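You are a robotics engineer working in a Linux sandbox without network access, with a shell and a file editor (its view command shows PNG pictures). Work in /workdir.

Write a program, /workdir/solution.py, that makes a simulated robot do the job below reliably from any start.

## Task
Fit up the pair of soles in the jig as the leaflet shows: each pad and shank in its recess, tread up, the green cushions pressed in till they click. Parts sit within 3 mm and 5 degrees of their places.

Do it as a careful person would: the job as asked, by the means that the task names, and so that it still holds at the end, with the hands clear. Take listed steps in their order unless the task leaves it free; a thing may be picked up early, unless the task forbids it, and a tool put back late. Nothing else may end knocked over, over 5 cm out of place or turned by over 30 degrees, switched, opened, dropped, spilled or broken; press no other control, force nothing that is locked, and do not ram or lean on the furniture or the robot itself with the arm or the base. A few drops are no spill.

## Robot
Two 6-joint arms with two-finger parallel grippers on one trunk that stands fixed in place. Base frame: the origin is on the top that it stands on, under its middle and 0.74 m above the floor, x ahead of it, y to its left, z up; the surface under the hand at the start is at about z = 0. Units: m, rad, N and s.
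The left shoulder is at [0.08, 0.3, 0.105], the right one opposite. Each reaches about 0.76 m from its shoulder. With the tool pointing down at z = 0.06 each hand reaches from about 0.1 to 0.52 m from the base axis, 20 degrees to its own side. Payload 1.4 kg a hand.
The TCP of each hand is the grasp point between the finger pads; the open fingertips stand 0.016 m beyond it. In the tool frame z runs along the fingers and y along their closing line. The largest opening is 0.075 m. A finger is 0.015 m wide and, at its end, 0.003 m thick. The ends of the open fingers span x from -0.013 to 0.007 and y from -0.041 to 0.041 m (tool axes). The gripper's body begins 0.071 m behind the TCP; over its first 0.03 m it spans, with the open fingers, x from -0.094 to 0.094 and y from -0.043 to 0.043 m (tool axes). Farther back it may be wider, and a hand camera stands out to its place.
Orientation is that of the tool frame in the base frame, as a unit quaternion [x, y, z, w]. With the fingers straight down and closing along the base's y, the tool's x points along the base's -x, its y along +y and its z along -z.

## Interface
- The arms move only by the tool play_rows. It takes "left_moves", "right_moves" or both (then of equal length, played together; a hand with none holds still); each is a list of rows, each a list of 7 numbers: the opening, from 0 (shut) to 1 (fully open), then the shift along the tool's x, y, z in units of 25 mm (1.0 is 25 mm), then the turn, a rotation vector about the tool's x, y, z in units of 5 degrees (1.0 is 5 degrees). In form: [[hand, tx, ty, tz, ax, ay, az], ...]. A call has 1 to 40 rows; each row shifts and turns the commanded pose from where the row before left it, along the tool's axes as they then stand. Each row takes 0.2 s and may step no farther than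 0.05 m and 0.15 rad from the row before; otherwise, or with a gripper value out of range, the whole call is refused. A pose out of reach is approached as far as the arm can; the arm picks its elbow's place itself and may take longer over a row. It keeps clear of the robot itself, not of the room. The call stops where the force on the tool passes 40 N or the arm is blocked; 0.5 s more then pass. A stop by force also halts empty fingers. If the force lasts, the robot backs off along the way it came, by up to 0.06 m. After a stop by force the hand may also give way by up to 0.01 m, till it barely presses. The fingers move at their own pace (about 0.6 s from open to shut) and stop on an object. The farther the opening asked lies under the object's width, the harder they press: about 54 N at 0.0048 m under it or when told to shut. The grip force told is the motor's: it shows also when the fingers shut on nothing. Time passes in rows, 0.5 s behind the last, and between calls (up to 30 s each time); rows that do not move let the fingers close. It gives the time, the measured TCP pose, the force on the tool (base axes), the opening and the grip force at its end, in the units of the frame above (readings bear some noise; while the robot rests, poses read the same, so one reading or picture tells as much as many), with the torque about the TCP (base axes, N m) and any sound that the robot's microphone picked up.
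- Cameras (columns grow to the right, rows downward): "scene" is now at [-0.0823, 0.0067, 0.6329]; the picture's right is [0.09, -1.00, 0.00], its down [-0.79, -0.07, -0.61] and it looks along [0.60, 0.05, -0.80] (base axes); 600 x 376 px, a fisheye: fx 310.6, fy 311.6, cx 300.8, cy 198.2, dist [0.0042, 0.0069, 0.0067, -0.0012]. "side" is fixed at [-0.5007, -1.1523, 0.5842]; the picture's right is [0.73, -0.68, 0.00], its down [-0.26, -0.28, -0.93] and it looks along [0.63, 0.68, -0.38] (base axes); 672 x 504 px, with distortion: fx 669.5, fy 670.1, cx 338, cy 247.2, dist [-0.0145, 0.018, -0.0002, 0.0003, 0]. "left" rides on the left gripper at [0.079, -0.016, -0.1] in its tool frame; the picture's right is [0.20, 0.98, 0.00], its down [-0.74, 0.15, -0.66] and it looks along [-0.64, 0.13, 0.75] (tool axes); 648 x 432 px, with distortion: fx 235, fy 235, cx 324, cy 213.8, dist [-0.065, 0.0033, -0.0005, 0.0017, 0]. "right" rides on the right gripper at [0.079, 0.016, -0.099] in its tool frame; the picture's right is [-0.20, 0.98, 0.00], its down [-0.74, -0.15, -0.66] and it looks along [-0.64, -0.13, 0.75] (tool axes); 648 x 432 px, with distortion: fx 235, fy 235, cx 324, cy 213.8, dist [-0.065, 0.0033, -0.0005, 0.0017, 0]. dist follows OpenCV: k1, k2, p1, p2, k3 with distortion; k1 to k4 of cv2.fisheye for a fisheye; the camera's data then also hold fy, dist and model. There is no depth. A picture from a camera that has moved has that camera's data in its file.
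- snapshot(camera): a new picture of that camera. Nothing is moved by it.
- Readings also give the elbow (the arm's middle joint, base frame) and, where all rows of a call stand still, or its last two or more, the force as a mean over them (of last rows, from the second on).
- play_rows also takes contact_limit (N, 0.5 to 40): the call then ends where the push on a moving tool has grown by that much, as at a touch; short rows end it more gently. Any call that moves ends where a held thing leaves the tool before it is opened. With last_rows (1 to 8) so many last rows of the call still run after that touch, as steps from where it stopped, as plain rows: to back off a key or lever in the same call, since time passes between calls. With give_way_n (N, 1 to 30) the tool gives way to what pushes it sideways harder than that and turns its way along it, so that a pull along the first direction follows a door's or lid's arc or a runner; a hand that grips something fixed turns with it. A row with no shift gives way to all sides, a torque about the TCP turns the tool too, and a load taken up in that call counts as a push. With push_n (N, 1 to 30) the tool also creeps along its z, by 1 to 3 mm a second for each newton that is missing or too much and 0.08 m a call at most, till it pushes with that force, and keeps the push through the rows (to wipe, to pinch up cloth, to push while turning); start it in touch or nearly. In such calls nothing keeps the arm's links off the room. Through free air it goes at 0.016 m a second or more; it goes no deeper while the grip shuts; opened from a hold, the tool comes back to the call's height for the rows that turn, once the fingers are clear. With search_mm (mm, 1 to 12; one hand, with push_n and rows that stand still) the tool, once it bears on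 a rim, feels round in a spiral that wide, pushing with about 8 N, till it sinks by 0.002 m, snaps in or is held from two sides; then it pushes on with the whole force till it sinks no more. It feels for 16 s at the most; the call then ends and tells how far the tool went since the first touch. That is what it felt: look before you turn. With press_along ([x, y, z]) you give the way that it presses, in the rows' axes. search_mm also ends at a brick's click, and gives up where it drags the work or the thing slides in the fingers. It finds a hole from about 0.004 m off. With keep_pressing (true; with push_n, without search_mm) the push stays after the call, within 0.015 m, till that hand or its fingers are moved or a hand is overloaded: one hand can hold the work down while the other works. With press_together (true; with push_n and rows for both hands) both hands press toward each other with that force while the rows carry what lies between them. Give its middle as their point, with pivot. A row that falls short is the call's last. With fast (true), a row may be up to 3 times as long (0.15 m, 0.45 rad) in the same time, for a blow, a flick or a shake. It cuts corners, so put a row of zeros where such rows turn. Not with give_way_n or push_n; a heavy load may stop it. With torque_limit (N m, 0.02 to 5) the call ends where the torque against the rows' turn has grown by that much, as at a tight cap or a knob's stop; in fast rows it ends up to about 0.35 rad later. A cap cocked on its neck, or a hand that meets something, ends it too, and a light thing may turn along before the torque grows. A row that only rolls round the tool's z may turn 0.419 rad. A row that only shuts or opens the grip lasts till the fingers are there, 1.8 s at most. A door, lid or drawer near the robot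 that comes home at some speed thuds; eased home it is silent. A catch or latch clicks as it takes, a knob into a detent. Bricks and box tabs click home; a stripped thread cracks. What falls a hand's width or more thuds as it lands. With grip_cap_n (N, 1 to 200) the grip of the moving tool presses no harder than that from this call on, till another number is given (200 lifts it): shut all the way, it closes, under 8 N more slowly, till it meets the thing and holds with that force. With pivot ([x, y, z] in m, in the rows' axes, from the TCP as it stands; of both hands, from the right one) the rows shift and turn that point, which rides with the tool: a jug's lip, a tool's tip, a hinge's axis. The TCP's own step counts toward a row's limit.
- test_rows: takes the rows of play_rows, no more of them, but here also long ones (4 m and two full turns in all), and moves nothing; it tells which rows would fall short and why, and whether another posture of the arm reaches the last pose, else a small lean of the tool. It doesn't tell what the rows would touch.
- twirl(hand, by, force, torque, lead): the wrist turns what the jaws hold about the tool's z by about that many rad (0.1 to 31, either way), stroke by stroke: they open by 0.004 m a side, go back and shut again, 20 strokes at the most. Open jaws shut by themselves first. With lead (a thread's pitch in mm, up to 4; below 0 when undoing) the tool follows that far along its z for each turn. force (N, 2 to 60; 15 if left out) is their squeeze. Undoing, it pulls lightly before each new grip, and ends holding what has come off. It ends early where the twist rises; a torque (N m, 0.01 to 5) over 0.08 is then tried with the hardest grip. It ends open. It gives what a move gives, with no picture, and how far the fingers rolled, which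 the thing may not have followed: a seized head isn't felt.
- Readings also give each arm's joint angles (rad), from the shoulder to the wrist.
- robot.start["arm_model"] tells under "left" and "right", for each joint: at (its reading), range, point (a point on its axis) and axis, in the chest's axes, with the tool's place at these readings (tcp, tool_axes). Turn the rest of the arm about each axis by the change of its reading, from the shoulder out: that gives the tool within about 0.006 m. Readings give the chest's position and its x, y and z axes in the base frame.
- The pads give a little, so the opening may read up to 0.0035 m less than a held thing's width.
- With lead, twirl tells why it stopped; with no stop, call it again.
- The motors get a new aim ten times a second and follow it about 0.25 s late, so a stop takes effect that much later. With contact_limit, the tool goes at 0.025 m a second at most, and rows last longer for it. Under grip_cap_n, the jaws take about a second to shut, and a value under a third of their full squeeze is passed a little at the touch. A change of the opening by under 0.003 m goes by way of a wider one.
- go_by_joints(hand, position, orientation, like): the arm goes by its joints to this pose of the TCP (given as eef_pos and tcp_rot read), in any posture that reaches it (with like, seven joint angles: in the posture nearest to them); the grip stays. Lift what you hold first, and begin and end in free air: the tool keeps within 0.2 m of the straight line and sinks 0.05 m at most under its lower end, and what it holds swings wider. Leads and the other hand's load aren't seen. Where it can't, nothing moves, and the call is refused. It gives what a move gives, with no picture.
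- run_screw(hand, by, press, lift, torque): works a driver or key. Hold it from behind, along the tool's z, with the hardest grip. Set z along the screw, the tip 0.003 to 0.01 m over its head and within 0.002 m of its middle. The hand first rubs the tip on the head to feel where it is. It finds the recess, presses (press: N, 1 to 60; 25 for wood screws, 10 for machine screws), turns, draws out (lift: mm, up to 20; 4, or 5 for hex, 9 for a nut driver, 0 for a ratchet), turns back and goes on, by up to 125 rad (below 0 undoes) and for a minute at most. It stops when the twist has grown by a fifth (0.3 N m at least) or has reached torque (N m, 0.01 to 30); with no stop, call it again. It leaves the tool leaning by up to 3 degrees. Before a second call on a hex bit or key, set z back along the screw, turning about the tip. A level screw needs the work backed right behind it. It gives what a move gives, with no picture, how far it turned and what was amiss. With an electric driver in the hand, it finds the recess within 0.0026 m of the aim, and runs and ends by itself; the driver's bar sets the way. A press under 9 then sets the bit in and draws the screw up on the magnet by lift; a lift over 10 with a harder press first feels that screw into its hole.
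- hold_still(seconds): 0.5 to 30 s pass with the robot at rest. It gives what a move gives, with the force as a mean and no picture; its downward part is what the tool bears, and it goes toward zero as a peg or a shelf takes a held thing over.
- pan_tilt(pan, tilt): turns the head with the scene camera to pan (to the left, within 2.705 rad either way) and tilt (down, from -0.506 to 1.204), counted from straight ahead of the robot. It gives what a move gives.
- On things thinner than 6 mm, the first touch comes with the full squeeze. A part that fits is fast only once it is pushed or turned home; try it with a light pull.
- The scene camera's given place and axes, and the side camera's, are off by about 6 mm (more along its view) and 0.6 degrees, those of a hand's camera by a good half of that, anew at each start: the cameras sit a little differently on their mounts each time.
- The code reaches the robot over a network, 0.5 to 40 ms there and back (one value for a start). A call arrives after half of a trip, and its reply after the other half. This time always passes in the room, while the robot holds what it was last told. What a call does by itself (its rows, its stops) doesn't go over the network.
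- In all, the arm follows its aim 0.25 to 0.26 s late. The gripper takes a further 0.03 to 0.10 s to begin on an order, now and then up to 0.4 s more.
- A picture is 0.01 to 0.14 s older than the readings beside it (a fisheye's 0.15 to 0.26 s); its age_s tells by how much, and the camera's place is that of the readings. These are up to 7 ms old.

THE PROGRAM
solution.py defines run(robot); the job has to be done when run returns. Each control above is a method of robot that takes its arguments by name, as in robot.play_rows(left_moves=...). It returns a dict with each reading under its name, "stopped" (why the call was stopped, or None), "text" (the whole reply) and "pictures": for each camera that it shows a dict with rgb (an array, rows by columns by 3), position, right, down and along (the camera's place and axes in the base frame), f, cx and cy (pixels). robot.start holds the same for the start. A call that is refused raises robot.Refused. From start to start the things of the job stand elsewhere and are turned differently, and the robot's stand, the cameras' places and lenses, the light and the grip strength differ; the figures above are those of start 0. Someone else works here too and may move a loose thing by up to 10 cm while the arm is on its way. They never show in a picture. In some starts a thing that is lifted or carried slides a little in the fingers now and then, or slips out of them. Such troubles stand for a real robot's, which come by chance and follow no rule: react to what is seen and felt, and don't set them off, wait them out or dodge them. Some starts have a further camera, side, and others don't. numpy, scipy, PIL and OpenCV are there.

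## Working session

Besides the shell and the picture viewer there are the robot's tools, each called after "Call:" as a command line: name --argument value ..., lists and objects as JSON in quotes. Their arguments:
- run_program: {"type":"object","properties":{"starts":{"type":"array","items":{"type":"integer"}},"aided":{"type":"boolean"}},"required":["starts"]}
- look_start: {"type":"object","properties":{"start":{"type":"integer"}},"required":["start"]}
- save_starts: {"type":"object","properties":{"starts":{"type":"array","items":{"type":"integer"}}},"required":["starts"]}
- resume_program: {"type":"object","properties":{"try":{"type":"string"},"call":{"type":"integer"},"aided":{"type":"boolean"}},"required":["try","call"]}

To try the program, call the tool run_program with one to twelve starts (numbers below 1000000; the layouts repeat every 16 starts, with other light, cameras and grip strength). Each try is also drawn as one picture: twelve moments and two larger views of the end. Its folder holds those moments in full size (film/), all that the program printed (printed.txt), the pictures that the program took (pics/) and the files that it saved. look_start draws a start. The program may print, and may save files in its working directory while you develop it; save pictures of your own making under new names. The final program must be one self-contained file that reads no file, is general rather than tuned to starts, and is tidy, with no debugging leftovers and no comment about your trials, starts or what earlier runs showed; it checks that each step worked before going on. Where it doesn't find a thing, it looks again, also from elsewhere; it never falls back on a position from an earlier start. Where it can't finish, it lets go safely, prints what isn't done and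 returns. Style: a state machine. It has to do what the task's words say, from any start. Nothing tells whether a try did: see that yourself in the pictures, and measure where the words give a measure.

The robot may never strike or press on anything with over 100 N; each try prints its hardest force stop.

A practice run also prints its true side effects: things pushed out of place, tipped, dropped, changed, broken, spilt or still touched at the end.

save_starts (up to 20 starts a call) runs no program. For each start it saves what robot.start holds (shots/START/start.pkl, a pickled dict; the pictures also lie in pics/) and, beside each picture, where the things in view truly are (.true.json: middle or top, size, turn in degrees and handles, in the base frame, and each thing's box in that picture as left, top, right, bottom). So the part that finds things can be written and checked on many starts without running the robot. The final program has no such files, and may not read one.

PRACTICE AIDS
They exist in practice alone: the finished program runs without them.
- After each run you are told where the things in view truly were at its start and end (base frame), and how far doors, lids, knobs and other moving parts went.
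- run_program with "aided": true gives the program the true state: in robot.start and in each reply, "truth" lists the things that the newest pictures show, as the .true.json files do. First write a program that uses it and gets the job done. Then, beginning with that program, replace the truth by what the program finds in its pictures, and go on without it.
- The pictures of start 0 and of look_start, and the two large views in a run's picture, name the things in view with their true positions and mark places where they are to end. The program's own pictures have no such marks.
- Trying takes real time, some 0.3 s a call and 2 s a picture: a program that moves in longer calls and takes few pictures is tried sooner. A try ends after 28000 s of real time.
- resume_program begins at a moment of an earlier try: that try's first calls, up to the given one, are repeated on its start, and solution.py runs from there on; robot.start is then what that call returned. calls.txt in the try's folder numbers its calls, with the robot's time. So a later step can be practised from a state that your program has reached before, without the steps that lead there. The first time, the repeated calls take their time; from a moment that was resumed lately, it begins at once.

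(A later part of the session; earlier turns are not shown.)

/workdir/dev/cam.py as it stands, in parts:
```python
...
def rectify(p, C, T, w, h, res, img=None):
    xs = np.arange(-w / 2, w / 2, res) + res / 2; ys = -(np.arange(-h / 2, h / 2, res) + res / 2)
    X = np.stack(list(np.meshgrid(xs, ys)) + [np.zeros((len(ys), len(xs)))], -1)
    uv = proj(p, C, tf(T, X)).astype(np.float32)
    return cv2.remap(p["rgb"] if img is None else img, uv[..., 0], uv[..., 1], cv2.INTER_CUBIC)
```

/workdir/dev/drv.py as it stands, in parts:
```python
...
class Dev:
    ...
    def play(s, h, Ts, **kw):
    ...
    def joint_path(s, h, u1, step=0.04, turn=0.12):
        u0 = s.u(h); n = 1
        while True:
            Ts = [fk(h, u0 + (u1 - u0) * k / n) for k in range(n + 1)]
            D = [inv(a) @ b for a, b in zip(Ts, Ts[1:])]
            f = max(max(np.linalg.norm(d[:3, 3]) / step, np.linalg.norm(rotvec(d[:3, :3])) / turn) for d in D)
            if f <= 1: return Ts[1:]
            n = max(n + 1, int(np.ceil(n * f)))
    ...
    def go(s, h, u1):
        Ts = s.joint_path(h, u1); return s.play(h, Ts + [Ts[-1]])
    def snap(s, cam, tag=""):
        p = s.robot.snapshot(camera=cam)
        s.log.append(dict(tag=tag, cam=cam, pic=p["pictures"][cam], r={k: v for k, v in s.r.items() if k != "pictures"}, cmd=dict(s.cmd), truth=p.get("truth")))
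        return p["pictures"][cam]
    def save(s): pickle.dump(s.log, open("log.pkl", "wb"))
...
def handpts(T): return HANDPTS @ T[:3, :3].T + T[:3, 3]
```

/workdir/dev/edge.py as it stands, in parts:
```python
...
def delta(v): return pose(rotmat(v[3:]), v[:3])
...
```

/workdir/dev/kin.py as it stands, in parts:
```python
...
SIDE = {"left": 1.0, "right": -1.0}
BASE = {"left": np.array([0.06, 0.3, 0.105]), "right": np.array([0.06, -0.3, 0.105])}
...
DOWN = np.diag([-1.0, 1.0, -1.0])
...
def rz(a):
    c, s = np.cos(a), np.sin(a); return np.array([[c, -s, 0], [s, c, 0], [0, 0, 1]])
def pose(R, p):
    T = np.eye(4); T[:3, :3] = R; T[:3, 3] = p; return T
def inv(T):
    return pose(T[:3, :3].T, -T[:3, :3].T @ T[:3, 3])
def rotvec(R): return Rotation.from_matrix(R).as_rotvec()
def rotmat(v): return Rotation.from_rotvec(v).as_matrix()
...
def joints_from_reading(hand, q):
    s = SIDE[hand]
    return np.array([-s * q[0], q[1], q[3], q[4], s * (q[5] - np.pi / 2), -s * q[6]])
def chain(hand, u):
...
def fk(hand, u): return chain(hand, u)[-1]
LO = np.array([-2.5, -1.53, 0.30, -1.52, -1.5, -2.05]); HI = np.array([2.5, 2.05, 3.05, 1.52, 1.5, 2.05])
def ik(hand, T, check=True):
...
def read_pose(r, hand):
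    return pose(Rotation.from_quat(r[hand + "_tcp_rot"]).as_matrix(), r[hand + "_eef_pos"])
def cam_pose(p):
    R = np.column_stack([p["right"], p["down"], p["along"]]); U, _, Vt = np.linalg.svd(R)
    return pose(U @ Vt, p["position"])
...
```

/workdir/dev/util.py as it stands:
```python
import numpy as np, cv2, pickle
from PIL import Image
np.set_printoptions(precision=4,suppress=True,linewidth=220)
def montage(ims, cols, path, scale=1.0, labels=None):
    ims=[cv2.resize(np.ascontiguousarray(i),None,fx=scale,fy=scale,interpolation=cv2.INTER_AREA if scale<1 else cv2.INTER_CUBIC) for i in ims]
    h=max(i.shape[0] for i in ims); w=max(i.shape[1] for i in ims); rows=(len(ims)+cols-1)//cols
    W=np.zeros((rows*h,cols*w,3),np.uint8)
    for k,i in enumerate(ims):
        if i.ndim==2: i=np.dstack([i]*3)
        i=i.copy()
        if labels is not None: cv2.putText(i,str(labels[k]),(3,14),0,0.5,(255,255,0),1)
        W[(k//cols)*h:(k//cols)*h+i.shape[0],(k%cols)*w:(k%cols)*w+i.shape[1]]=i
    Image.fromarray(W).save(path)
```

```bash
cd /workdir/dev; cat > b4.py <<'EOF'
from util import *; from edge import *
from scipy.optimize import least_squares
L=pickle.load(open('../runs/003_start0/log.pkl','rb')); C,V,K=pickle.load(open('m1.pkl','rb'))
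lo,hi=C[0].min(0),C[0].max(0); print((lo+hi)/2,[ (np.ptp(c,axis=0)*1000).round(1) for c in C])
OBJ={1:pose(rz(np.radians(-97)),[0.389,-0.371,0.024]),-1:pose(rz(np.radians(-177)),[0.369,0.136,0.024])}
def jr(h,r):
    u=joints_from_reading(h,r[h+'_joint angles']); return u
def torques(h,u):
    sh,el,wr,hub,Rw,T=chain(h,u); n=rz(u[0])[:,1]; 
    g=hub+T[:3,:3]@[0.005,0,0.06]
    ms=[((sh+el)/2,1.4),((el+wr)/2,1.0),(wr,0.4),(hub,0.4),(g,0.7)]
    tq=lambda o,a,k: sum(np.cross(p-o,[0,0,-9.8*m])@a for p,m in ms[k:])
    return np.array([0,tq(sh,n,0),tq(el,n,1),tq(wr,n,3),tq(hub,Rw[:,0],4),0])
for h in SIDE:
    W=[v for v in V if v['h']==h and v['m']==-SIDE[h]]
    U=[jr(h,L[v['i']]['r']) for v in W]
    Mt=np.mean([inv(fk(h,u))@cam_pose(L[v['i']]['pic']) for u,v in zip(U,W)],0); print(h,Mt)
    print('mount scatter',np.std([(inv(fk(h,u))@cam_pose(L[v['i']]['pic']))[:3,3] for u,v in zip(U,W)],0))
    Mt=pose(Rotation.from_matrix(Mt[:3,:3]).as_matrix(),Mt[:3,3])
    for u,v in zip(U,W):
        Ct=OBJ[v['m']]@inv(v['M']); ut=ik(h,Ct@inv(Mt),False); Tt=Ct@inv(Mt); T=fk(h,u)
        print(v['i'],u.round(2),'du deg',np.degrees(ut-u).round(2),'dp',((Tt-T)[:3,3]*1000).round(1),'dr',np.degrees(rotvec(Tt[:3,:3]@T[:3,:3].T)).round(1),'tq',torques(h,u)[1:5].round(1), 'lag',np.degrees(ik(h,L[v['i']]['cmd'][h],False)-u).round(1))
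EOF
python3 b4.py
```

```text
[-0.0002 -0.0011] [array([ 95.4, 261.8]), array([70.4, 44.9]), array([35.9, 53.2]), array([34.9, 52.1]), array([28.7, 49.2]), array([31.2, 31.2]), array([64.1, 37.7])]
left [[ 0.2009 -0.7391 -0.643   0.0793]
 [ 0.9796  0.1512  0.1323 -0.0163]
 [-0.0006 -0.6565  0.7544 -0.1   ]
 [ 0.      0.      0.      1.    ]]
mount scatter [0.0003 0.0004 0.0003]
49 [-0.73 -0.25  2.06  1.07  0.16  1.3 ] du deg [ 1.01  0.69 -1.01  1.62  0.96 -1.09] dp [1.3 8.1 2. ] dr [1.2 0.4 2.3] tq [ 3.2  5.3  0.3 -0.1] lag [-0.7 -0.2  0.4 -0.6  1.3  0.5]
52 [-0.34 -0.11  2.01  0.78 -0.31  0.68] du deg [ 0.64  0.42 -0.43  1.68  1.1  -1.01] dp [-2.7  7.4 -2.3] dr [1.2 1.7 2. ] tq [4.5 5.4 0.5 0.1] lag [ 0.1 -0.7  0.8 -1.2 -1.2  0.8]
53 [-0.51  0.04  1.73  0.94 -0.36 -0.34] du deg [ 0.79 -0.37  0.49  1.09  1.23 -0.94] dp [-0.6  8.6 -2.6] dr [1.4 1.  2.1] tq [5.8 5.4 0.5 0.1] lag [-0.3  1.2 -1.6  1.  -1.  -1.2]
55 [ 0.22  0.16  1.99  1.24 -0.66 -1.51] du deg [-0.32 -0.15 -0.42  0.7   1.42 -2.22] dp [-0.4  1.1 -1.1] dr [1.5 1.8 1. ] tq [ 5.7  4.4 -0.3  0.3] lag [ 0.2 -1.2  0.6  0.9 -1.1  0.8]
56 [-0.86 -0.14  1.81  0.98  0.13 -1.17] du deg [ 0.15 -0.83  1.02  0.92  1.31 -1.67] dp [-1.1  7.9 -3.1] dr [0.9 0.3 2.2] tq [ 4.3  5.5  0.6 -0. ] lag [-0.5 -0.8 -1.1 -0.9  1.1  0.7]
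58 [-0.68  0.03  1.92  0.9   0.23 -0.82] du deg [ 0.03 -0.58  0.32  0.98  1.1  -1.29] dp [-2.1  5.2  0.9] dr [ 0.8 -0.1  1.5] tq [ 5.5  5.2  0.3 -0.1] lag [ 0.4  0.8  0.7  0.7  0.9 -1.1]
61 [-0.61  0.48  1.33  1.46 -0.21  1.66] du deg [ 0.24  1.31 -2.33  1.96  1.72 -1.57] dp [4.  5.5 2.6] dr [ 2.3 -0.1  1.5] tq [ 8.6  4.8 -0.2  0.1] lag [ 0.4  1.1  0.1  0.8 -0.8  1.4]
62 [-0.61 -0.16  2.15  0.58 -0.23  1.04] du deg [ 0.85  0.43 -0.6   1.97  0.85 -0.55] dp [-0.1  9.  -2.6] dr [1.4 1.3 1.8] tq [4.2 5.5 0.6 0.1] lag [ 0.1 -0.8  0.7 -1.2 -0.5 -1.2]
63 [-0.68  0.28  1.59  0.87 -0.16 -1.07] du deg [ 0.39 -0.68  0.78  0.88  1.44 -1.53] dp [ 0.1  8.  -1.8] dr [1.3 0.5 2.3] tq [7.7 5.4 0.5 0.1] lag [-0.3  1.2 -1.3  0.7  0.4 -1.1]
64 [-0.53  0.43  1.27  1.38  0.11 -1.18] du deg [-0.17 -0.16 -0.17  1.16  1.19 -1.72] dp [-1.8  3.3  1.4] dr [ 1.3 -0.   1.6] tq [ 8.4  5.   0.1 -0. ] lag [ 0.3  1.  -0.9  0.8  0.9 -0.7]
65 [-1.15  0.72  1.01  1.39  0.5  -0.18] du deg [ 0.48 -0.37  0.5   0.95  1.14 -1.5 ] dp [2.5 7.6 2.2] dr [ 0.8 -0.9  1.8] tq [10.4  4.9 -0.  -0.2] lag [-0.   1.3 -0.9 -0.1  0.9  1.1]
66 [-0.99  0.47  1.52  0.65  0.33 -1.3 ] du deg [-0.25 -0.44  1.13  0.48  1.61 -1.51] dp [-1.2  6.3 -3.4] dr [ 1.  -0.3  1.8] tq [ 9.2  5.4  0.6 -0.1] lag [ 0.3 -1.4  0.6 -1.  -0.9 -1. ]
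68 [-0.81 -0.12  2.02  0.67  0.08 -1.18] du deg [ 0.17 -0.78  1.05  0.72  1.38 -1.6 ] dp [-0.7  7.6 -3.6] dr [0.8 0.3 2.3] tq [ 4.6  5.6  0.6 -0. ] lag [-0.3 -1.1 -1.1 -0.3  1.2  0.6]
70 [-0.34  0.28  1.61  1.16 -0.05 -0.62] du deg [-0.05 -0.23 -0.16  1.39  1.5  -1.48] dp [-3.1  4.4  1.5] dr [1.6 0.5 1.6] tq [7.3 5.  0.1 0. ] lag [ 0.1  1.1  0.7 -0.5 -0.8 -1.1]
73 [-0.7  -0.26  2.2   0.82  0.23  1.25] du deg [ 0.51  0.34 -0.68  1.45  0.82 -1.  ] dp [-0.5  6.   1.3] dr [0.9 0.4 1.7] tq [ 3.2  5.3  0.4 -0.1] lag [ 0.3 -0.8  1.3 -1.6  1.  -1. ]
74 [-1.37  0.4   1.4   1.35  0.65 -0.69] du deg [ 0.18 -0.63  1.11  0.54  1.46 -1.54] dp [2.8 6.8 1.1] dr [ 0.4 -1.4  1.4] tq [ 8.1  4.9 -0.  -0.2] lag [-0.2  1.3 -1.4  1.2  1.2 -1.4]
76 [ 0.04  0.23  1.73  1.06 -0.46 -0.17] du deg [ 0.2  -0.14 -0.04  1.27  1.29 -1.33] dp [-4.3  3.3 -0. ] dr [1.1 1.7 1.5] tq [6.9 5.  0.1 0.2] lag [ 0.2  0.9 -1.3  0.9 -0.8 -1. ]
79 [-0.44  0.47  1.46  1.39 -0.11  1.8 ] du deg [ 0.19  1.5  -2.39  1.9   1.32 -1.76] dp [3.2 4.4 2.1] dr [2.  0.4 1.7] tq [ 8.5  4.7 -0.2  0. ] lag [ 0.1 -1.  -0.3  0.8  0.7  1.2]
81 [-1.2   0.8   0.98  1.47  0.55  1.94] du deg [ 0.35  1.53 -2.56  2.21  1.35 -1.98] dp [5.2 3.3 2.9] dr [ 0.7 -1.4  1.9] tq [10.8  4.8 -0.1 -0.2] lag [-0.4  1.8 -1.9  1.3  1.1  0.9]
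82 [-1.2  -0.21  2.04  1.05  0.54  0.59] du deg [ 0.75 -0.25 -0.16  1.22  0.91 -0.58] dp [2.2 7.3 2.8] dr [ 0.7 -0.5  1.5] tq [ 3.5  5.2  0.3 -0.2] lag [ 0.2 -1.   0.7 -0.5 -1.  -1. ]
83 [-1.26  0.11  1.74  1.02  0.59 -0.92] du deg [ 0.24 -0.73  1.02  0.81  1.32 -1.52] dp [ 2.   8.5 -0.3] dr [ 0.5 -0.8  1.8] tq [ 6.1  5.2  0.3 -0.2] lag [-0.6  0.9 -1.1 -0.4  1.  -1. ]
right [[-0.2043 -0.7384 -0.6426  0.0794]
 [ 0.9789 -0.1546 -0.1336  0.0163]
 [-0.0007 -0.6564  0.7544 -0.1004]
 [ 0.      0.      0.      1.    ]]
mount scatter [0.0004 0.0008 0.0003]
4 [-0.23  0.2   1.66  1.4   0.66 -0.46] du deg [ 0.07  4.19 -4.68  3.98  0.75  1.02] dp [6.4 1.3 3.6] dr [ 1.5  3.9 -0.8] tq [ 6.4  4.8 -0.2 -0.2] lag [ 0.5  0.1  0.8  0.4  1.3 -0.4]
5 [-0.25  0.19  1.67  1.09  0.21  0.36] du deg [ 0.45  4.25 -4.65  5.31  0.62  0.48] dp [-0.3  4.9 -1.6] dr [1.9 4.7 0.1] tq [ 6.7  5.1  0.2 -0.1] lag [-0.1 -1.4  0.4 -1.  -0.9  1.2]
6 [ 0.67 -0.23  2.01  1.09 -0.61  0.76] du deg [-2.95  3.43 -2.09  2.52  1.04 -3.19] dp [  2.8 -11.9  -4.9] dr [-3.1  4.7 -0.1] tq [3.3 5.2 0.3 0.2] lag [ 0.8 -0.4  0.6 -0.4 -1.6  1.3]
7 [-0.14 -0.    2.06  1.04  0.48  1.84] du deg [ 0.05  4.08 -3.69  4.65  0.63 -0.04] dp [ 0.8  1.5 -2.1] dr [1.3 4.9 0.1] tq [ 4.8  4.9  0.1 -0.2] lag [-0.2  0.9  0.  -0.3  1.1  1.4]
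8 [ 0.2   0.31  1.57  1.35 -0.39 -0.27] du deg [-0.92  4.65 -5.83  5.58  0.79 -0.45] dp [ 3.1 -2.4  2.2] dr [-0.   4.6 -0.6] tq [ 7.4  4.8 -0.1  0.2] lag [ 0.4  1.  -1.1  0.8 -0.9 -1. ]
11 [ 0.63 -0.02  2.14  1.08 -0.63 -0.38] du deg [-2.28  3.96 -3.16  2.62  0.32 -2.97] dp [ 7.  -6.4  0.3] dr [-2.6  4.5  0.1] tq [ 4.5  4.6 -0.1  0.3] lag [-0.2 -1.   0.9 -0.5 -1.1  1. ]
12 [-0.37 -0.22  1.9   1.3   0.44 -1.78] du deg [ 1.79  3.17 -2.03  2.41  0.72  2.5 ] dp [ 0.8 10.3 -4.7] dr [ 2.5  4.  -0.4] tq [ 3.3  5.1  0.2 -0.1] lag [-0.1 -0.7 -1.3  0.9  1.  -0.7]
14 [-0.18  0.13  1.84  1.15  0.1  -1.68] du deg [ 0.59  3.91 -4.36  4.98  1.11  1.04] dp [-0.6  6.6 -1.5] dr [ 1.9  4.4 -0.5] tq [ 6.   4.9  0.  -0. ] lag [ 0.   1.3 -1.3 -0.7  1.1 -0.6]
17 [-0.2   0.2   1.64  1.37 -0.21  1.25] du deg [ 0.29  4.33 -5.18  5.8   1.26  0.39] dp [-0.1  5.5  2.7] dr [ 2.1  4.5 -0.2] tq [ 6.5  4.9 -0.1  0.1] lag [-0.2  1.  -1.4  1.1 -0.7  1.3]
18 [-0.48  0.13  1.92  1.3   0.37  1.36] du deg [ 1.28  3.7  -3.65  4.34  1.22  1.27] dp [4.2 7.6 3.6] dr [ 3.   3.9 -0.2] tq [ 5.6  4.6 -0.2 -0.2] lag [-0.  -1.5  1.  -0.8  1.2  1.2]
19 [-0.32 -0.21  2.28  0.97  0.51  1.86] du deg [ 0.78  4.13 -2.7   3.18  0.8   1.09] dp [ 1.9  4.4 -3.2] dr [ 2.4  4.6 -0.1] tq [ 3.2  4.9  0.1 -0.2] lag [ 0.8 -1.2  0.9 -1.4  0.9  2. ]
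20 [-0.67  0.08  1.84  1.06  0.45  1.3 ] du deg [ 1.48  2.96 -2.63  4.17  1.02  1.86] dp [ 3.  11.2 -1.7] dr [ 4.2  3.5 -0.1] tq [ 5.8  5.1  0.2 -0.2] lag [ 0.1  0.8 -1.2  0.9 -0.9 -0.8]
22 [ 0.43  0.27  1.63  1.26 -0.21  1.82] du deg [-1.02  4.47 -4.21  5.54 -0.49 -1.02] dp [-2.5 -9.2 -6.6] dr [-2.8  5.3  0. ] tq [ 7.1  4.9 -0.   0.1] lag [ 0.5 -1.2  0.8 -0.8 -0.8  0.9]
23 [-0.02  0.26  1.5   1.25 -0.2   0.03] du deg [-0.06  4.83 -5.76  6.13  0.77  0.15] dp [-0.8  2.  -0.9] dr [ 0.9  5.2 -0.1] tq [7.2 5.1 0.1 0.1] lag [-0.   0.2 -1.7  0.1  0.4 -1.1]
24 [-0.5   0.09  1.74  1.43  0.51 -1.14] du deg [ 1.74  3.34 -3.28  3.04  1.34  2.32] dp [ 5.5 10.7  2.6] dr [ 2.9  3.3 -0.4] tq [ 5.5  4.8 -0.2 -0.2] lag [-0.3 -0.9  0.6  0.9  1.  -0.9]
26 [-0.01 -0.18  2.09  0.88 -0.46  1.3 ] du deg [-0.11  4.4  -3.28  4.46  1.08 -0.09] dp [-3.2  2.6 -8.7] dr [1.1 5.6 0.3] tq [3.9 5.3 0.4 0.1] lag [ 0.2 -0.9 -0.9  0.8 -1.5  1.3]
27 [-0.16 -0.07  2.06  0.94 -0.1   1.69] du deg [ 0.31  4.09 -3.57  4.92  0.83  0.31] dp [-3.6  4.7 -5.5] dr [1.7 5.2 0.1] tq [4.5 5.1 0.3 0. ] lag [-0.2  0.6 -0.9  0.6  0.8  1.2]
29 [-1.   -0.24  2.16  1.06  0.65  0.66] du deg [ 3.06  1.9  -0.18  1.13  0.79  4.3 ] dp [ 8.1 13.9 -1.8] dr [ 5.2  2.1 -0.2] tq [ 3.1  5.1  0.2 -0.3] lag [-0.5 -0.5  0.9 -0.8  1.3 -1.6]
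30 [-0.82  0.14  1.9   1.35  0.54  1.87] du deg [ 1.56  2.52 -2.22  3.61  2.31  1.75] dp [6.7 9.9 3.8] dr [ 4.7  2.1 -0.5] tq [ 5.7  4.5 -0.3 -0.2] lag [ 0.5  1.  -1.1  0.9 -0.7  1.2]
31 [ 0.78  0.19  1.58  1.38 -0.25  0.01] du deg [-2.71  3.91 -4.08  4.71  0.15 -2.15] dp [  7.7 -12.3   1.4] dr [-3.3  3.9 -0.6] tq [ 6.5  4.9 -0.1  0.1] lag [ 0.4  0.5 -1.2  0.  -1.  -0.9]
32 [-0.18 -0.22  2.04  1.   -0.1   1.66] du deg [ 0.51  4.19 -2.87  4.23  0.74  0.43] dp [-2.9  5.4 -8.7] dr [1.8 5.3 0.3] tq [3.5 5.3 0.4 0. ] lag [-0.2 -0.9  0.8 -1.1  0.6  1.1]
33 [-0.32 -0.15  1.92  1.27  0.07  1.6 ] du deg [ 0.81  3.74 -2.96  4.19  1.01  0.94] dp [-1.2  7.2 -1.7] dr [ 2.5  4.5 -0.1] tq [ 3.8  5.1  0.1 -0.1] lag [-0.4  0.9 -1.5  1.3  1.  -0.7]
35 [ 0.16 -0.26  1.96  1.01 -0.36  0.68] du deg [-0.77  4.16 -2.69  3.63  0.96 -0.6 ] dp [-1.9 -1.5 -7.9] dr [-0.2  5.4  0.1] tq [3.2 5.4 0.5 0.1] lag [-0.6 -0.9 -1.1  0.9 -1.1 -1.2]
36 [-0.43  0.18  1.88  1.21  0.4   1.7 ] du deg [ 0.96  3.63 -3.96  4.72  1.14  0.92] dp [3.1 6.8 2. ] dr [ 2.8  3.9 -0.1] tq [ 6.1  4.7 -0.1 -0.2] lag [-0.2  0.5 -0.5  0.4  0.9  1.3]
37 [-0.3   0.    1.94  1.2   0.39  1.86] du deg [ 0.28  3.97 -3.54  4.53  1.1   0.49] dp [ 0.9  3.8 -0.9] dr [ 2.5  4.6 -0.2] tq [ 4.9  4.9  0.  -0.2] lag [ 0.8 -0.9  0.8 -0.9 -1.2  1.3]
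38 [-0.4  -0.13  2.04  1.01  0.07  1.57] du deg [ 1.27  3.89 -2.95  4.47  0.94  1.47] dp [-1.1 10.2 -5.3] dr [ 3.2  4.7 -0. ] tq [ 4.1  5.2  0.3 -0.1] lag [-0.1 -1.   1.  -1.2 -1.  -0.6]
39 [-0.46  0.18  1.63  1.36  0.41  0.06] du deg [ 1.07  3.79 -4.13  4.21  0.98  1.37] dp [4.7 7.3 3.4] dr [ 2.7  3.6 -0.2] tq [ 6.4  4.9 -0.1 -0.2] lag [ 0.2  0.8 -1.2  0.8  0.6 -0.8]
41 [ 0.19 -0.17  1.96  1.12 -0.23 -0.46] du deg [-0.95  4.33 -3.19  3.55  0.81 -0.72] dp [ 0.4 -2.2 -3.4] dr [-0.2  4.9 -0.1] tq [3.8 5.2 0.2 0.1] lag [ 0.8 -0.4  0.4 -0.5 -1.2  1.2]
42 [-0.67 -0.09  1.92  1.42  0.62 -1.16] du deg [ 2.55  2.53 -2.17  1.72  1.51  3.51] dp [ 7.3 12.4  3.6] dr [ 3.4  2.6 -0.4] tq [ 4.1  4.8 -0.1 -0.2] lag [-0.1  0.6 -1.2  0.9  1.2 -0.5]
44 [-0.7  -0.04  1.95  1.04  0.27  0.89] du deg [ 1.89  3.19 -2.32  4.07  0.92  1.97] dp [ 2.5 13.9 -2.4] dr [4.4 3.5 0.1] tq [ 4.8  5.1  0.2 -0.1] lag [-0.2 -1.5  0.6 -0.3 -0.8  1.1]
45 [ 0.21  0.01  2.    0.98 -0.16 -0.63] du deg [-1.04  4.37 -4.28  4.56  0.75 -0.56] dp [ 0.8 -3.  -1.2] dr [-0.3  4.8 -0.4] tq [5.1 5.  0.2 0.1] lag [ 0.6  1.   0.5 -0.6 -1.  -0.7]
46 [0.36 0.27 1.52 1.22 0.08 0.22] du deg [-1.63  4.51 -5.56  6.02  0.09 -1.32] dp [ 2.6 -9.8  0.2] dr [-1.7  4.6 -0.3] tq [ 7.3  5.1  0.1 -0. ] lag [ 0.6  0.7 -1.2  1.3  0.6  1.5]
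47 [-0.4   0.14  1.69  1.24  0.28  0.13] du deg [ 0.77  3.98 -4.09  4.55  0.78  1.16] dp [2.  6.5 1. ] dr [ 2.6  4.1 -0.3] tq [ 6.1  5.   0.1 -0.1] lag [ 0.1 -1.3  0.5  0.5  1.1 -0.3]
```

```bash
cd /workdir/dev; cat > b5.py <<'EOF'
from util import *; from edge import *
from scipy.optimize import least_squares
L=pickle.load(open('../runs/003_start0/log.pkl','rb')); C,V,K=pickle.load(open('m1.pkl','rb'))
OBJ={1:pose(rz(np.radians(-97)),[0.389,-0.371,0.024]),-1:pose(rz(np.radians(-177)),[0.369,0.136,0.024])}
def jr(h,r):
    u0=joints_from_reading(h,r[h+'_joint angles']); T=read_pose(r,h)
    return least_squares(lambda u: np.r_[(u-u0)/0.0006,(fk(h,u)[:3,3]-T[:3,3])/0.0001],u0).x
def torques(h,u):
    sh,el,wr,hub,Rw,T=chain(h,u); n=rz(u[0])[:,1]; 
    g=hub+T[:3,:3]@[0.005,0,0.06]
    ms=[((sh+el)/2,1.4),((el+wr)/2,1.0),(wr,0.4),(hub,0.4),(g,0.7)]
    tq=lambda o,a,k: sum(np.cross(p-o,[0,0,-9.8*m])@a for p,m in ms[k:])
    return np.array([0,tq(sh,n,0),tq(el,n,1),tq(wr,n,3),tq(hub,Rw[:,0],4),0])
for h in SIDE:
    W=[v for v in V if v['h']==h and v['m']==-SIDE[h]]; m=-SIDE[h]
    U=np.array([jr(h,L[v['i']]['r']) for v in W]); TQ=np.array([torques(h,u) for u in U])
    LAG=np.array([ik(h,L[v['i']]['cmd'][h],False)-u for u,v in zip(U,W)])
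    Mt=np.mean([inv(fk(h,u))@cam_pose(L[v['i']]['pic']) for u,v in zip(U,W)],0); Mt=pose(Rotation.from_matrix(Mt[:3,:3]).as_matrix(),Mt[:3,3])
    sig=dict(off=np.full(6,0.1),mount=np.r_[[0.004]*3,[0.01]*3],obj=np.array([0.001,0.001,0.0003,0.001,0.001,0.008]),flex=np.full(6,0.01),lash=np.full(6,0.01),rot=np.full(3,0.1),tr=np.full(3,0.01),gain=np.full(6,0.03),rotw=np.full(3,0.1),trw=np.full(3,0.01),rott=np.full(3,0.1))
    def run(keys,show=False):
        def res(x,raw=False):
            P={k:np.zeros(len(sig[k])) for k in sig}; o=0
            for k in keys: P[k]=x[o:o+len(sig[k])]*sig[k]; o+=len(sig[k])
            R=[]
            for u,tq,lag,v in zip(U,TQ,LAG,W):
                T=fk(h,u+P['off']+P['flex']*tq-P['lash']*np.tanh(lag/0.005)+P['gain']*(u-U.mean(0))); Z=rz(u[0])
                T=pose(rotmat(Z@P['rot']+P['rotw'])@T[:3,:3]@rotmat(P['rott']),T[:3,3]+Z@P['tr']+P['trw'])
                Tt=OBJ[m]@delta(P['obj'])@inv(v['M'])@inv(Mt@delta(P['mount']))
                R.append(np.r_[Z.T@(Tt-T)[:3,3]*1000,Z.T@np.degrees(rotvec(Tt[:3,:3]@T[:3,:3].T))])
            R=np.array(R)
            return (R,P) if raw else np.r_[(R/[.5,.5,.5,.15,.15,.15]).ravel(),x]
        s=least_squares(res,np.zeros(sum(len(sig[k]) for k in keys)),loss='soft_l1'); R,P=res(s.x,True)
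        print(h,keys,R.std(0).round(2))
        if show:
            for k in keys: print('    ',k,P[k])
        return R
    run(['off','mount','obj'],1); run(['off','mount','obj','flex']); run(['off','mount','obj','flex','lash'],1); run(['rot','tr','mount','obj'],1); run(['rot','tr','off','mount','obj'],1)
    run(['rot','tr','off','mount','obj','flex','lash'],1);run(['rot','tr','off','mount','obj','flex','lash','gain'],1)
EOF
python3 b5.py
```

```text
left ['off', 'mount', 'obj'] [0.79 0.93 0.63 0.16 0.2  0.23]
     off [-0.0002 -0.0062  0.0187  0.0078  0.0203 -0.0294]
     mount [ 0.0022  0.0019 -0.004  -0.0013 -0.0007 -0.0032]
     obj [ 0.0044 -0.0007  0.0001  0.0038 -0.0021  0.0008]
left ['off', 'mount', 'obj', 'flex'] [0.46 0.92 0.38 0.13 0.12 0.23]
left ['off', 'mount', 'obj', 'flex', 'lash'] [0.29 0.4  0.26 0.1  0.1  0.1 ]
     off [ 0.0001 -0.0047 -0.0001  0.0169  0.0214 -0.0298]
     mount [ 0.0023  0.001  -0.0031 -0.0002 -0.0013 -0.0037]
     obj [ 0.004  -0.0006  0.0001  0.0005 -0.0057  0.0008]
     flex [-0.      0.0006  0.0012  0.0093  0.0109  0.    ]
     lash [0.004  0.0008 0.0006 0.0016 0.002  0.0019]
left ['rot', 'tr', 'mount', 'obj'] [0.49 0.71 1.8  0.17 0.2  0.34]
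     rot [0.0235 0.0189 0.0001]
     tr [-0.0077  0.0008 -0.0054]
     mount [-0.0006  0.0033 -0.0059 -0.0005  0.0154 -0.0213]
     obj [ 0.0067 -0.0005  0.      0.0002  0.0011 -0.0081]
left ['rot', 'tr', 'off', 'mount', 'obj'] [0.26 0.73 0.38 0.16 0.19 0.23]
     rot [ 0.0058 -0.0077 -0.    ]
     tr [-0.0034 -0.0006 -0.0075]
     off [-0.0017  0.0026 -0.0094  0.0337  0.0179 -0.025 ]
     mount [ 0.0022  0.0042 -0.0064 -0.0004 -0.001  -0.003 ]
     obj [ 0.0074 -0.0017  0.      0.0008  0.0002 -0.006 ]
left ['rot', 'tr', 'off', 'mount', 'obj', 'flex', 'lash'] [0.2  0.34 0.37 0.12 0.08 0.09]
     rot [ 0.0066 -0.0009  0.0006]
     tr [-0.001  -0.0003 -0.0025]
     off [ 0.0018 -0.003  -0.0136  0.0202  0.0176 -0.0266]
     mount [ 0.0024  0.0016 -0.0038 -0.0001 -0.0013 -0.0038]
     obj [ 0.0041 -0.0008  0.      0.0002 -0.0011 -0.0006]
     flex [-0.      0.0004  0.0027  0.0061  0.0057 -0.    ]
     lash [0.0037 0.0007 0.0007 0.0015 0.0016 0.0017]
left ['rot', 'tr', 'off', 'mount', 'obj', 'flex', 'lash', 'gain'] [0.2  0.33 0.36 0.12 0.08 0.09]
     rot [ 0.0065 -0.0013  0.0014]
     tr [-0.0005 -0.0002 -0.003 ]
     off [ 0.0024 -0.0034 -0.0154  0.0236  0.0174 -0.0265]
     mount [ 0.0024  0.0016 -0.0038 -0.0003 -0.0014 -0.0038]
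     obj [ 0.0035 -0.0007  0.      0.0002 -0.0011  0.0006]
     flex [-0.      0.0006  0.0025  0.0039  0.0021 -0.    ]
     lash [0.0035 0.0006 0.0008 0.0015 0.0015 0.0015]
     gain [-0.0022 -0.0009  0.001  -0.002  -0.002  -0.0005]
right ['off', 'mount', 'obj'] [0.85 0.64 1.04 0.29 0.27 0.2 ]
     off [ 0.0022  0.0007  0.0224  0.0697  0.0187 -0.008 ]
     mount [-0.0003  0.0038 -0.0022 -0.0024 -0.0041 -0.0028]
     obj [ 0.0002 -0.0211  0.0005 -0.0055  0.0011  0.0126]
right ['off', 'mount', 'obj', 'flex'] [0.61 0.69 1.02 0.24 0.2  0.2 ]
right ['off', 'mount', 'obj', 'flex', 'lash'] [0.5  0.54 0.76 0.23 0.13 0.13]
     off [ 0.0033  0.0021  0.0007  0.0839  0.0177 -0.0064]
     mount [-0.0003  0.0024 -0.0004 -0.003  -0.004  -0.0029]
     obj [ 0.0002 -0.021   0.0001 -0.0127 -0.0004  0.0127]
     flex [ 0.      0.0011  0.0011  0.0134  0.0171 -0.    ]
     lash [0.0032 0.0024 0.0005 0.0014 0.0018 0.0021]
right ['rot', 'tr', 'mount', 'obj'] [1.8  0.85 3.96 0.33 0.27 0.27]
     rot [0.0172 0.0887 0.0071]
     tr [-0.0215  0.0043 -0.0055]
     mount [-0.0013  0.004  -0.0028 -0.0021  0.0019 -0.01  ]
     obj [-0.001  -0.0207  0.     -0.0014  0.0001  0.0183]
right ['rot', 'tr', 'off', 'mount', 'obj'] [0.58 0.62 1.02 0.31 0.27 0.2 ]
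     rot [-0.0021 -0.0057 -0.0009]
     tr [-0.0015 -0.0003 -0.0058]
     off [ 0.0032  0.0052 -0.0001  0.0911  0.0202 -0.0082]
     mount [-0.0003  0.0045 -0.0026 -0.0021 -0.0041 -0.003 ]
     obj [ 0.0002 -0.0216  0.     -0.0035  0.0005  0.013 ]
right ['rot', 'tr', 'off', 'mount', 'obj', 'flex', 'lash'] [0.47 0.52 0.74 0.23 0.14 0.13]
     rot [-0.0002 -0.0035  0.0007]
     tr [-0.0002 -0.0008 -0.0018]
     off [ 0.0054  0.0043  0.002   0.0909  0.0185 -0.0048]
     mount [-0.0003  0.0026 -0.0007 -0.0029 -0.0041 -0.0029]
     obj [ 0.0002 -0.021   0.     -0.0113  0.0002  0.0138]
     flex [-0.      0.0009 -0.0005  0.0145  0.0138  0.    ]
     lash [0.003  0.0025 0.0005 0.0016 0.0018 0.0021]
right ['rot', 'tr', 'off', 'mount', 'obj', 'flex', 'lash', 'gain'] [0.41 0.52 0.74 0.22 0.13 0.13]
     rot [-0.0003 -0.0046  0.0004]
     tr [ 0.0003 -0.0008 -0.0024]
     off [ 0.0055  0.0048  0.0039  0.0969  0.0175 -0.0049]
     mount [-0.0003  0.0026 -0.0005 -0.0034 -0.0037 -0.0028]
     obj [ 0.0002 -0.0213  0.     -0.0128  0.      0.0138]
     flex [-0.      0.0007 -0.0013  0.01   -0.004  -0.    ]
     lash [0.003  0.0023 0.0003 0.0013 0.0016 0.0021]
     gain [-0.0001 -0.0005 -0.0048 -0.0109 -0.0089 -0.0002]
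```

```bash
cd /workdir/dev; cat > kfit.py <<'EOF'
from util import *; from edge import *
from scipy.optimize import least_squares
def jr(h,r):
    u0=joints_from_reading(h,r[h+'_joint angles']); T=read_pose(r,h)
    return least_squares(lambda u: np.r_[(u-u0)/0.0006,(fk(h,u)[:3,3]-T[:3,3])/0.0001],u0).x
def torques(h,u):
    sh,el,wr,hub,Rw,T=chain(h,u); n=rz(u[0])[:,1]; 
    g=hub+T[:3,:3]@[0.005,0,0.06]
    ms=[((sh+el)/2,1.4),((el+wr)/2,1.0),(wr,0.4),(hub,0.4),(g,0.7)]
    tq=lambda o,a,k: sum(np.cross(p-o,[0,0,-9.8*m])@a for p,m in ms[k:])
    return np.array([0,tq(sh,n,0),tq(el,n,1),tq(wr,n,3),tq(hub,Rw[:,0],4),0])
def lens(p,k):
    q=dict(p); q['f']=p['f']+k[0]; q['fy']=p['fy']+k[0]+k[1]; q['cx']=p['cx']+k[2]; q['cy']=p['cy']+k[3]; return q
def prep(L):
    for l in L:
        h=l['cam']
        if h in SIDE:
            l['u']=jr(h,l['r']); l['tq']=torques(h,l['u']); l['lag']=ik(h,l['cmd'][h],False)-l['u']
MOUNT={h:pose(Rotation.from_matrix(np.array([[0.2026*s,-0.7388,-0.6428],[0.9793,0.1529*s,0.133*s],[0,-0.6565,0.7544]])).as_matrix(),[0.0793,-0.0163*s,-0.1001]) for h,s in SIDE.items()}
SIG=np.r_[[0.08]*6,[0.03]*3,[0.004]*3,[0.01]*3,[0.01]*6,[0.01]*6]
def tool(x,l):
    T=fk(l['cam'],l['u']+x[:6]+x[15:21]*l['tq']-x[21:27]*np.tanh(l['lag']/0.005)); T[:3,3]+=x[6:9]; return T
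def camera(x,l): return tool(x,l)@MOUNT[l['cam']]@delta(x[9:15])
EOF
cat > b6.py <<'EOF'
from kfit import *
L=pickle.load(open('../runs/003_start0/log.pkl','rb')); C,V,K=pickle.load(open('m1.pkl','rb')); prep(L)
lo,hi=C[0].min(0),C[0].max(0); c0=(lo+hi)/2
OBJ={1:pose(rz(np.radians(-97)),[0.389,-0.371,0.024]),-1:pose(rz(np.radians(-177)),[0.369,0.136,0.024])}
X={}
for h in SIDE:
    W=[v for v in V if v['h']==h and v['m']==-SIDE[h]]; m=-SIDE[h]
    P=z3(C[0][::40]*[m,1],0); Pc=P-[c0[0]*m,c0[1],0]
    def res(x,raw=False):
        R=[]
        for v in W:
            l=L[v['i']]; M=inv(camera(x*SIG,l))@OBJ[m]
            R.append((tf(M,Pc)-tf(v['M'],P))*1000)
        R=np.array(R)
        return R if raw else np.r_[R.ravel(),x]
    s=least_squares(res,np.zeros(27),loss='soft_l1'); X[h]=s.x*SIG; R=res(s.x,True)
    print(h,np.median(np.abs(R),(0,1)),R.std((0,1))); x=X[h]; print(' off',x[:6],'base',x[6:9],'\n mount',x[9:15],'\n flex',x[15:21],'lash',x[21:])
    print(' home err',(tool(x,dict(cam=h,u=np.array([0,0.44,1.29,1.42,0,0]),tq=torques(h,np.array([0,0.44,1.29,1.42,0,0])),lag=np.zeros(6)))-fk(h,np.array([0,0.44,1.29,1.42,0,0])))[:3,3])
pickle.dump(X,open('x0.pkl','wb'))
ims=[];lab=[]
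for i in (7,9,10,13,28,31,34,43,50,51,54,57):
    l=L[i]; h=l['cam']; ims.append(rectify(lens(l['pic'],K[h]),camera(X[h],l),pose(rz(-np.pi/2),[0.37,-0.176,0.016]),0.3,0.36,0.001)); lab.append(i)
montage(ims,6,'../v/a.png',1,lab)
EOF
python3 b6.py
```

```text
left [0.3601 0.2631 0.1759] [0.4911 0.3282 0.2827]
 off [ 0.0003 -0.0148 -0.0111  0.0282  0.0213 -0.0274] base [ 0.0052 -0.0023 -0.0044] 
 mount [ 0.0018  0.0017 -0.0038 -0.0003  0.0004 -0.0019] 
 flex [0.     0.0012 0.0022 0.0055 0.0133 0.    ] lash [0.0037 0.0011 0.0002 0.0015 0.0015 0.0023]
 home err [-0.0015  0.0001 -0.0016]
right [0.3316 0.3499 0.2931] [0.5162 0.4681 0.4901]
 off [-0.0091 -0.0213  0.0006  0.0835  0.0163 -0.0048] base [ 0.0238  0.0014 -0.0059] 
 mount [-0.0003  0.0042 -0.0025 -0.0035 -0.0036 -0.0028] 
 flex [-0.      0.0018  0.0027  0.0072 -0.0017  0.    ] lash [0.003  0.0028 0.001  0.0016 0.0016 0.0021]
 home err [ 0.0008  0.001  -0.0021]
```

View /workdir/v/a.png

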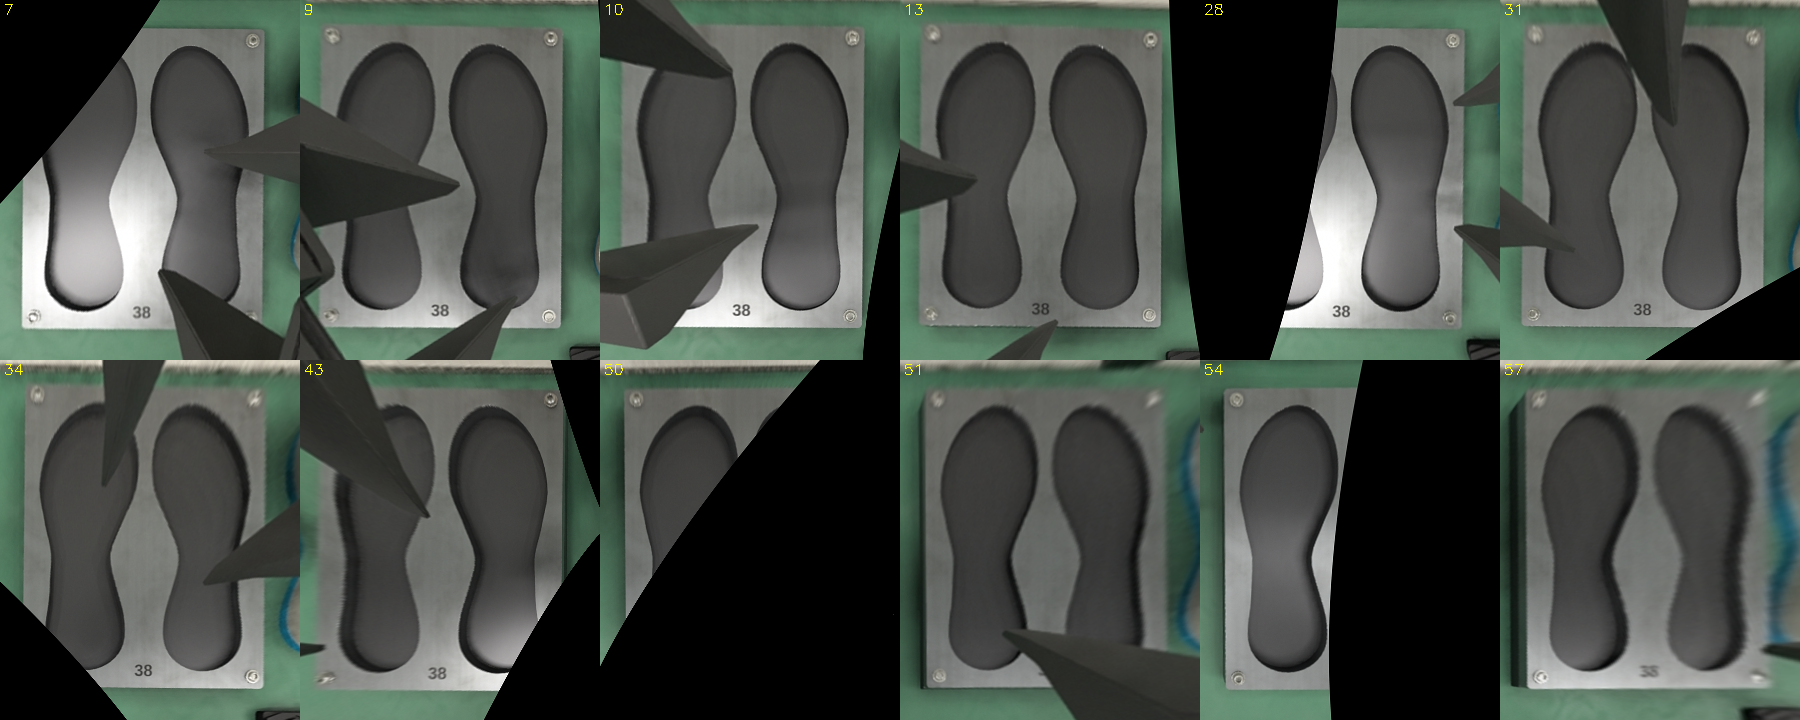

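```bash
cd /workdir/dev; python3 -c "
import pickle
X=pickle.load(open('x0.pkl','rb'))
print('X0=',{h:list(map(float,X[h].round(5))) for h in X})" > x0.py
cat > ex2.py <<'EOF'
def true(h, u):
    x = np.array(X0[h]); T = fk(h, u + x[:6] + x[15:21] * np.array([0, 7, 5, 0, 0, 0])); T[:3, 3] += x[6:9]; return T
def ok(h, u, zmin=0.034):
    T = true(h, u); P = handpts(T)
    if P[:, 2].min() < zmin: return False
    if np.any((P[:, 0] > 0.53 + 0.3 * P[:, 2]) & (P[:, 1] < 0.03) & (P[:, 1] > -0.48)) or P[:, 0].max() > 0.68: return False
    if np.min(np.linalg.norm(P[:, :2] - BASE[h][:2], axis=1)) < 0.14: return False
    if np.min(np.linalg.norm(P[:, :2], axis=1)) < 0.14: return False
    return True
def run(robot):
    d = Dev(robot); rng = np.random.default_rng(2)
    for h, targets in (("right", [(0.334, -0.609), (0.274, -0.677), (0.43, -0.593), (0.315, -0.535)]), ("left", [(0.228, 0.125), (0.41, 0.355)])):
        home = np.array([0.9 * SIDE[h], 0.3, 1.4, 1.3, 0, 0]); d.go(h, home)
        for k, uu in enumerate((home, np.array([0.0, 0.0, 1.2, 0.5, 0, 0]) if h == "left" else np.array([-0.75, 0.0, 1.2, 0.5, 0, 0]))):
            d.go(h, uu)
            for g in (0, 0.2, 0.4, 0.6, 0.8, 1.0):
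                d.grip[h] = g; d.play(h, [d.cmd[h]] * 3); d.snap(h, "fingers%d" % k)
        d.go(h, home)
        for tx, ty in targets:
            n = 0; tries = 0
            while n < 9 and tries < 400000:
                tries += 1
                az = rng.uniform(-np.pi, np.pi); el = rng.uniform(0, 1.15); dist = rng.uniform(0.11, 0.17)
                c = np.array([tx, ty, 0.008]) + dist * np.array([np.sin(el) * np.cos(az), np.sin(el) * np.sin(az), np.cos(el)])
                R = rotmat(np.r_[rng.normal(0, 0.4, 2), 0]) @ rz(rng.uniform(-np.pi, np.pi)) @ DOWN
                v = R.T @ (np.array([tx, ty, 0.008]) - c) / dist
                if not (-0.42 < v[0] < -0.1 and abs(v[1] - 0.12 * SIDE[h]) < 0.45 and v[2] > 0.7) and not (-0.7 < v[0] < -0.1 and abs(v[1] - 0.12 * SIDE[h]) < 0.07 and v[2] > 0.7): continue
                u = ik(h, pose(R, c - R @ [0.079, -0.016 * SIDE[h], -0.1]), True)
                if u is None: continue
                u = u - np.array(X0[h][:6]) * [1, 0, 0, 0.3, 1, 1]
                if np.any(u < LO) or np.any(u > HI) or not ok(h, u): continue
                u0 = d.u(h)
                if not all(ok(h, u0 + (u - u0) * k / 12) for k in range(1, 12)): continue
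                d.go(h, u); d.snap(h, "part %.3f %.3f" % (tx, ty)); n += 1
            print(h, tx, ty, n, tries)
        d.go(h, home)
    d.save()
    h = "left"; out = []
    def rec(tag, ud): out.append((tag, ud, d.u(h), {k: v for k, v in d.r.items() if k.startswith("left_")}))
    for trial in range(6):
        base = ik(h, pose(rz(rng.uniform(-0.6, 0.6)) @ DOWN, [rng.uniform(0.3, 0.45), rng.uniform(0.2, 0.4), 0.09]))
        d.go(h, base)
        for name, amps, rep in (("d8", np.linspace(2.2, 0.6, 8), 1), ("d14", np.linspace(2.2, 0.6, 14), 1), ("d6x2", np.linspace(1.6, 0.6, 6), 2), ("none", [], 1), ("slow", [], 1)):
            ud = base + rng.normal(0, 0.04, 6)
            Ts = d.joint_path(h, ud, 0.04 if name != "slow" else 0.004)
            for k, a in enumerate(amps): Ts += [fk(h, ud + np.radians(a) * (-1) ** k * np.array([0.5, 1, -1, 1, 1, 1]))] * rep
            d.play(h, Ts + [fk(h, ud)]); rec(name, ud)
        for it in range(3):
            e = ud - joints_from_reading(h, d.r["left_joint angles"])
            d.play(h, [fk(h, ud + np.sign(e) * (np.abs(e) > 0.0015) * np.radians([0.35, 0.8, 0.8, 0.8, 0.8, 0.8]))]); rec("comp%d" % it, ud)
    pickle.dump(out, open("fric.pkl", "wb"))
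EOF
cat kin.py drv.py x0.py ex2.py > ../solution.py
```

```text
(no output)
```

Call:
run_program --starts '[0]'

```text
start 0: the program ran to its end; ended at 334 s after 220 calls; force stops 0; side effects: none; picture: runs/004_start0/film.png
truly, at the start (base frame, m): right midsole middle [0.369, 0.136, 0.012], turned -177.0 degrees; heel pad middle [0.179, -0.332, 0.006], turned -90.0 degrees; shank middle [0.523, 0.164, 0.005], turned 130.0 degrees; right outer pad middle [0.334, -0.609, 0.006], turned -73.0 degrees; right inner pad middle [0.228, 0.125, 0.006], turned 170.0 degrees; right toe pad middle [0.115, 0.182, 0.006], turned 68.0 degrees; left midsole middle [0.389, -0.371, 0.012], turned -97.0 degrees; heel pad middle [0.41, 0.355, 0.006], turned -52.0 degrees; shank middle [0.274, -0.677, 0.005], turned -118.0 degrees; left outer pad middle [0.537, 0.033, 0.006], turned 100.0 degrees; left inner pad middle [0.586, -0.507, 0.006], turned -89.0 degrees; left toe pad middle [0.43, -0.593, 0.006], turned -52.0 degrees; heel cushion middle [0.527, 0.288, 0.005], turned -132.0 degrees; heel cushion middle [0.315, -0.535, 0.005], turned 5.0 degrees; leaflet middle [0.658, -0.227, 0.133], turned -90.0 degrees
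truly, at the end (base frame, m): right midsole middle [0.369, 0.136, 0.012], turned -177.0 degrees; heel pad middle [0.179, -0.332, 0.006], turned -90.0 degrees; shank middle [0.523, 0.164, 0.005], turned 130.0 degrees; right outer pad middle [0.334, -0.609, 0.006], turned -73.0 degrees; right inner pad middle [0.228, 0.125, 0.006], turned 170.0 degrees; right toe pad middle [0.115, 0.182, 0.006], turned 68.0 degrees; left midsole middle [0.389, -0.371, 0.012], turned -97.0 degrees; heel pad middle [0.41, 0.355, 0.006], turned -52.0 degrees; shank middle [0.274, -0.677, 0.005], turned -118.0 degrees; left outer pad middle [0.537, 0.033, 0.006], turned 100.0 degrees; left inner pad middle [0.586, -0.507, 0.006], turned -89.0 degrees; left toe pad middle [0.43, -0.593, 0.006], turned -52.0 degrees; heel cushion middle [0.527, 0.288, 0.005], turned -132.0 degrees; heel cushion middle [0.315, -0.535, 0.005], turned 5.0 degrees
right 0.334 -0.609 9 3081
right 0.274 -0.677 9 1939
right 0.43 -0.593 9 7393
right 0.315 -0.535 9 1844
left 0.228 0.125 9 1077
left 0.41 0.355 9 1098
```

```bash
cd /workdir; cat runs/004_start0/printed.txt | head -20
```

```text
right 0.334 -0.609 9 3081
right 0.274 -0.677 9 1939
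right 0.43 -0.593 9 7393
right 0.315 -0.535 9 1844
left 0.228 0.125 9 1077
left 0.41 0.355 9 1098
```

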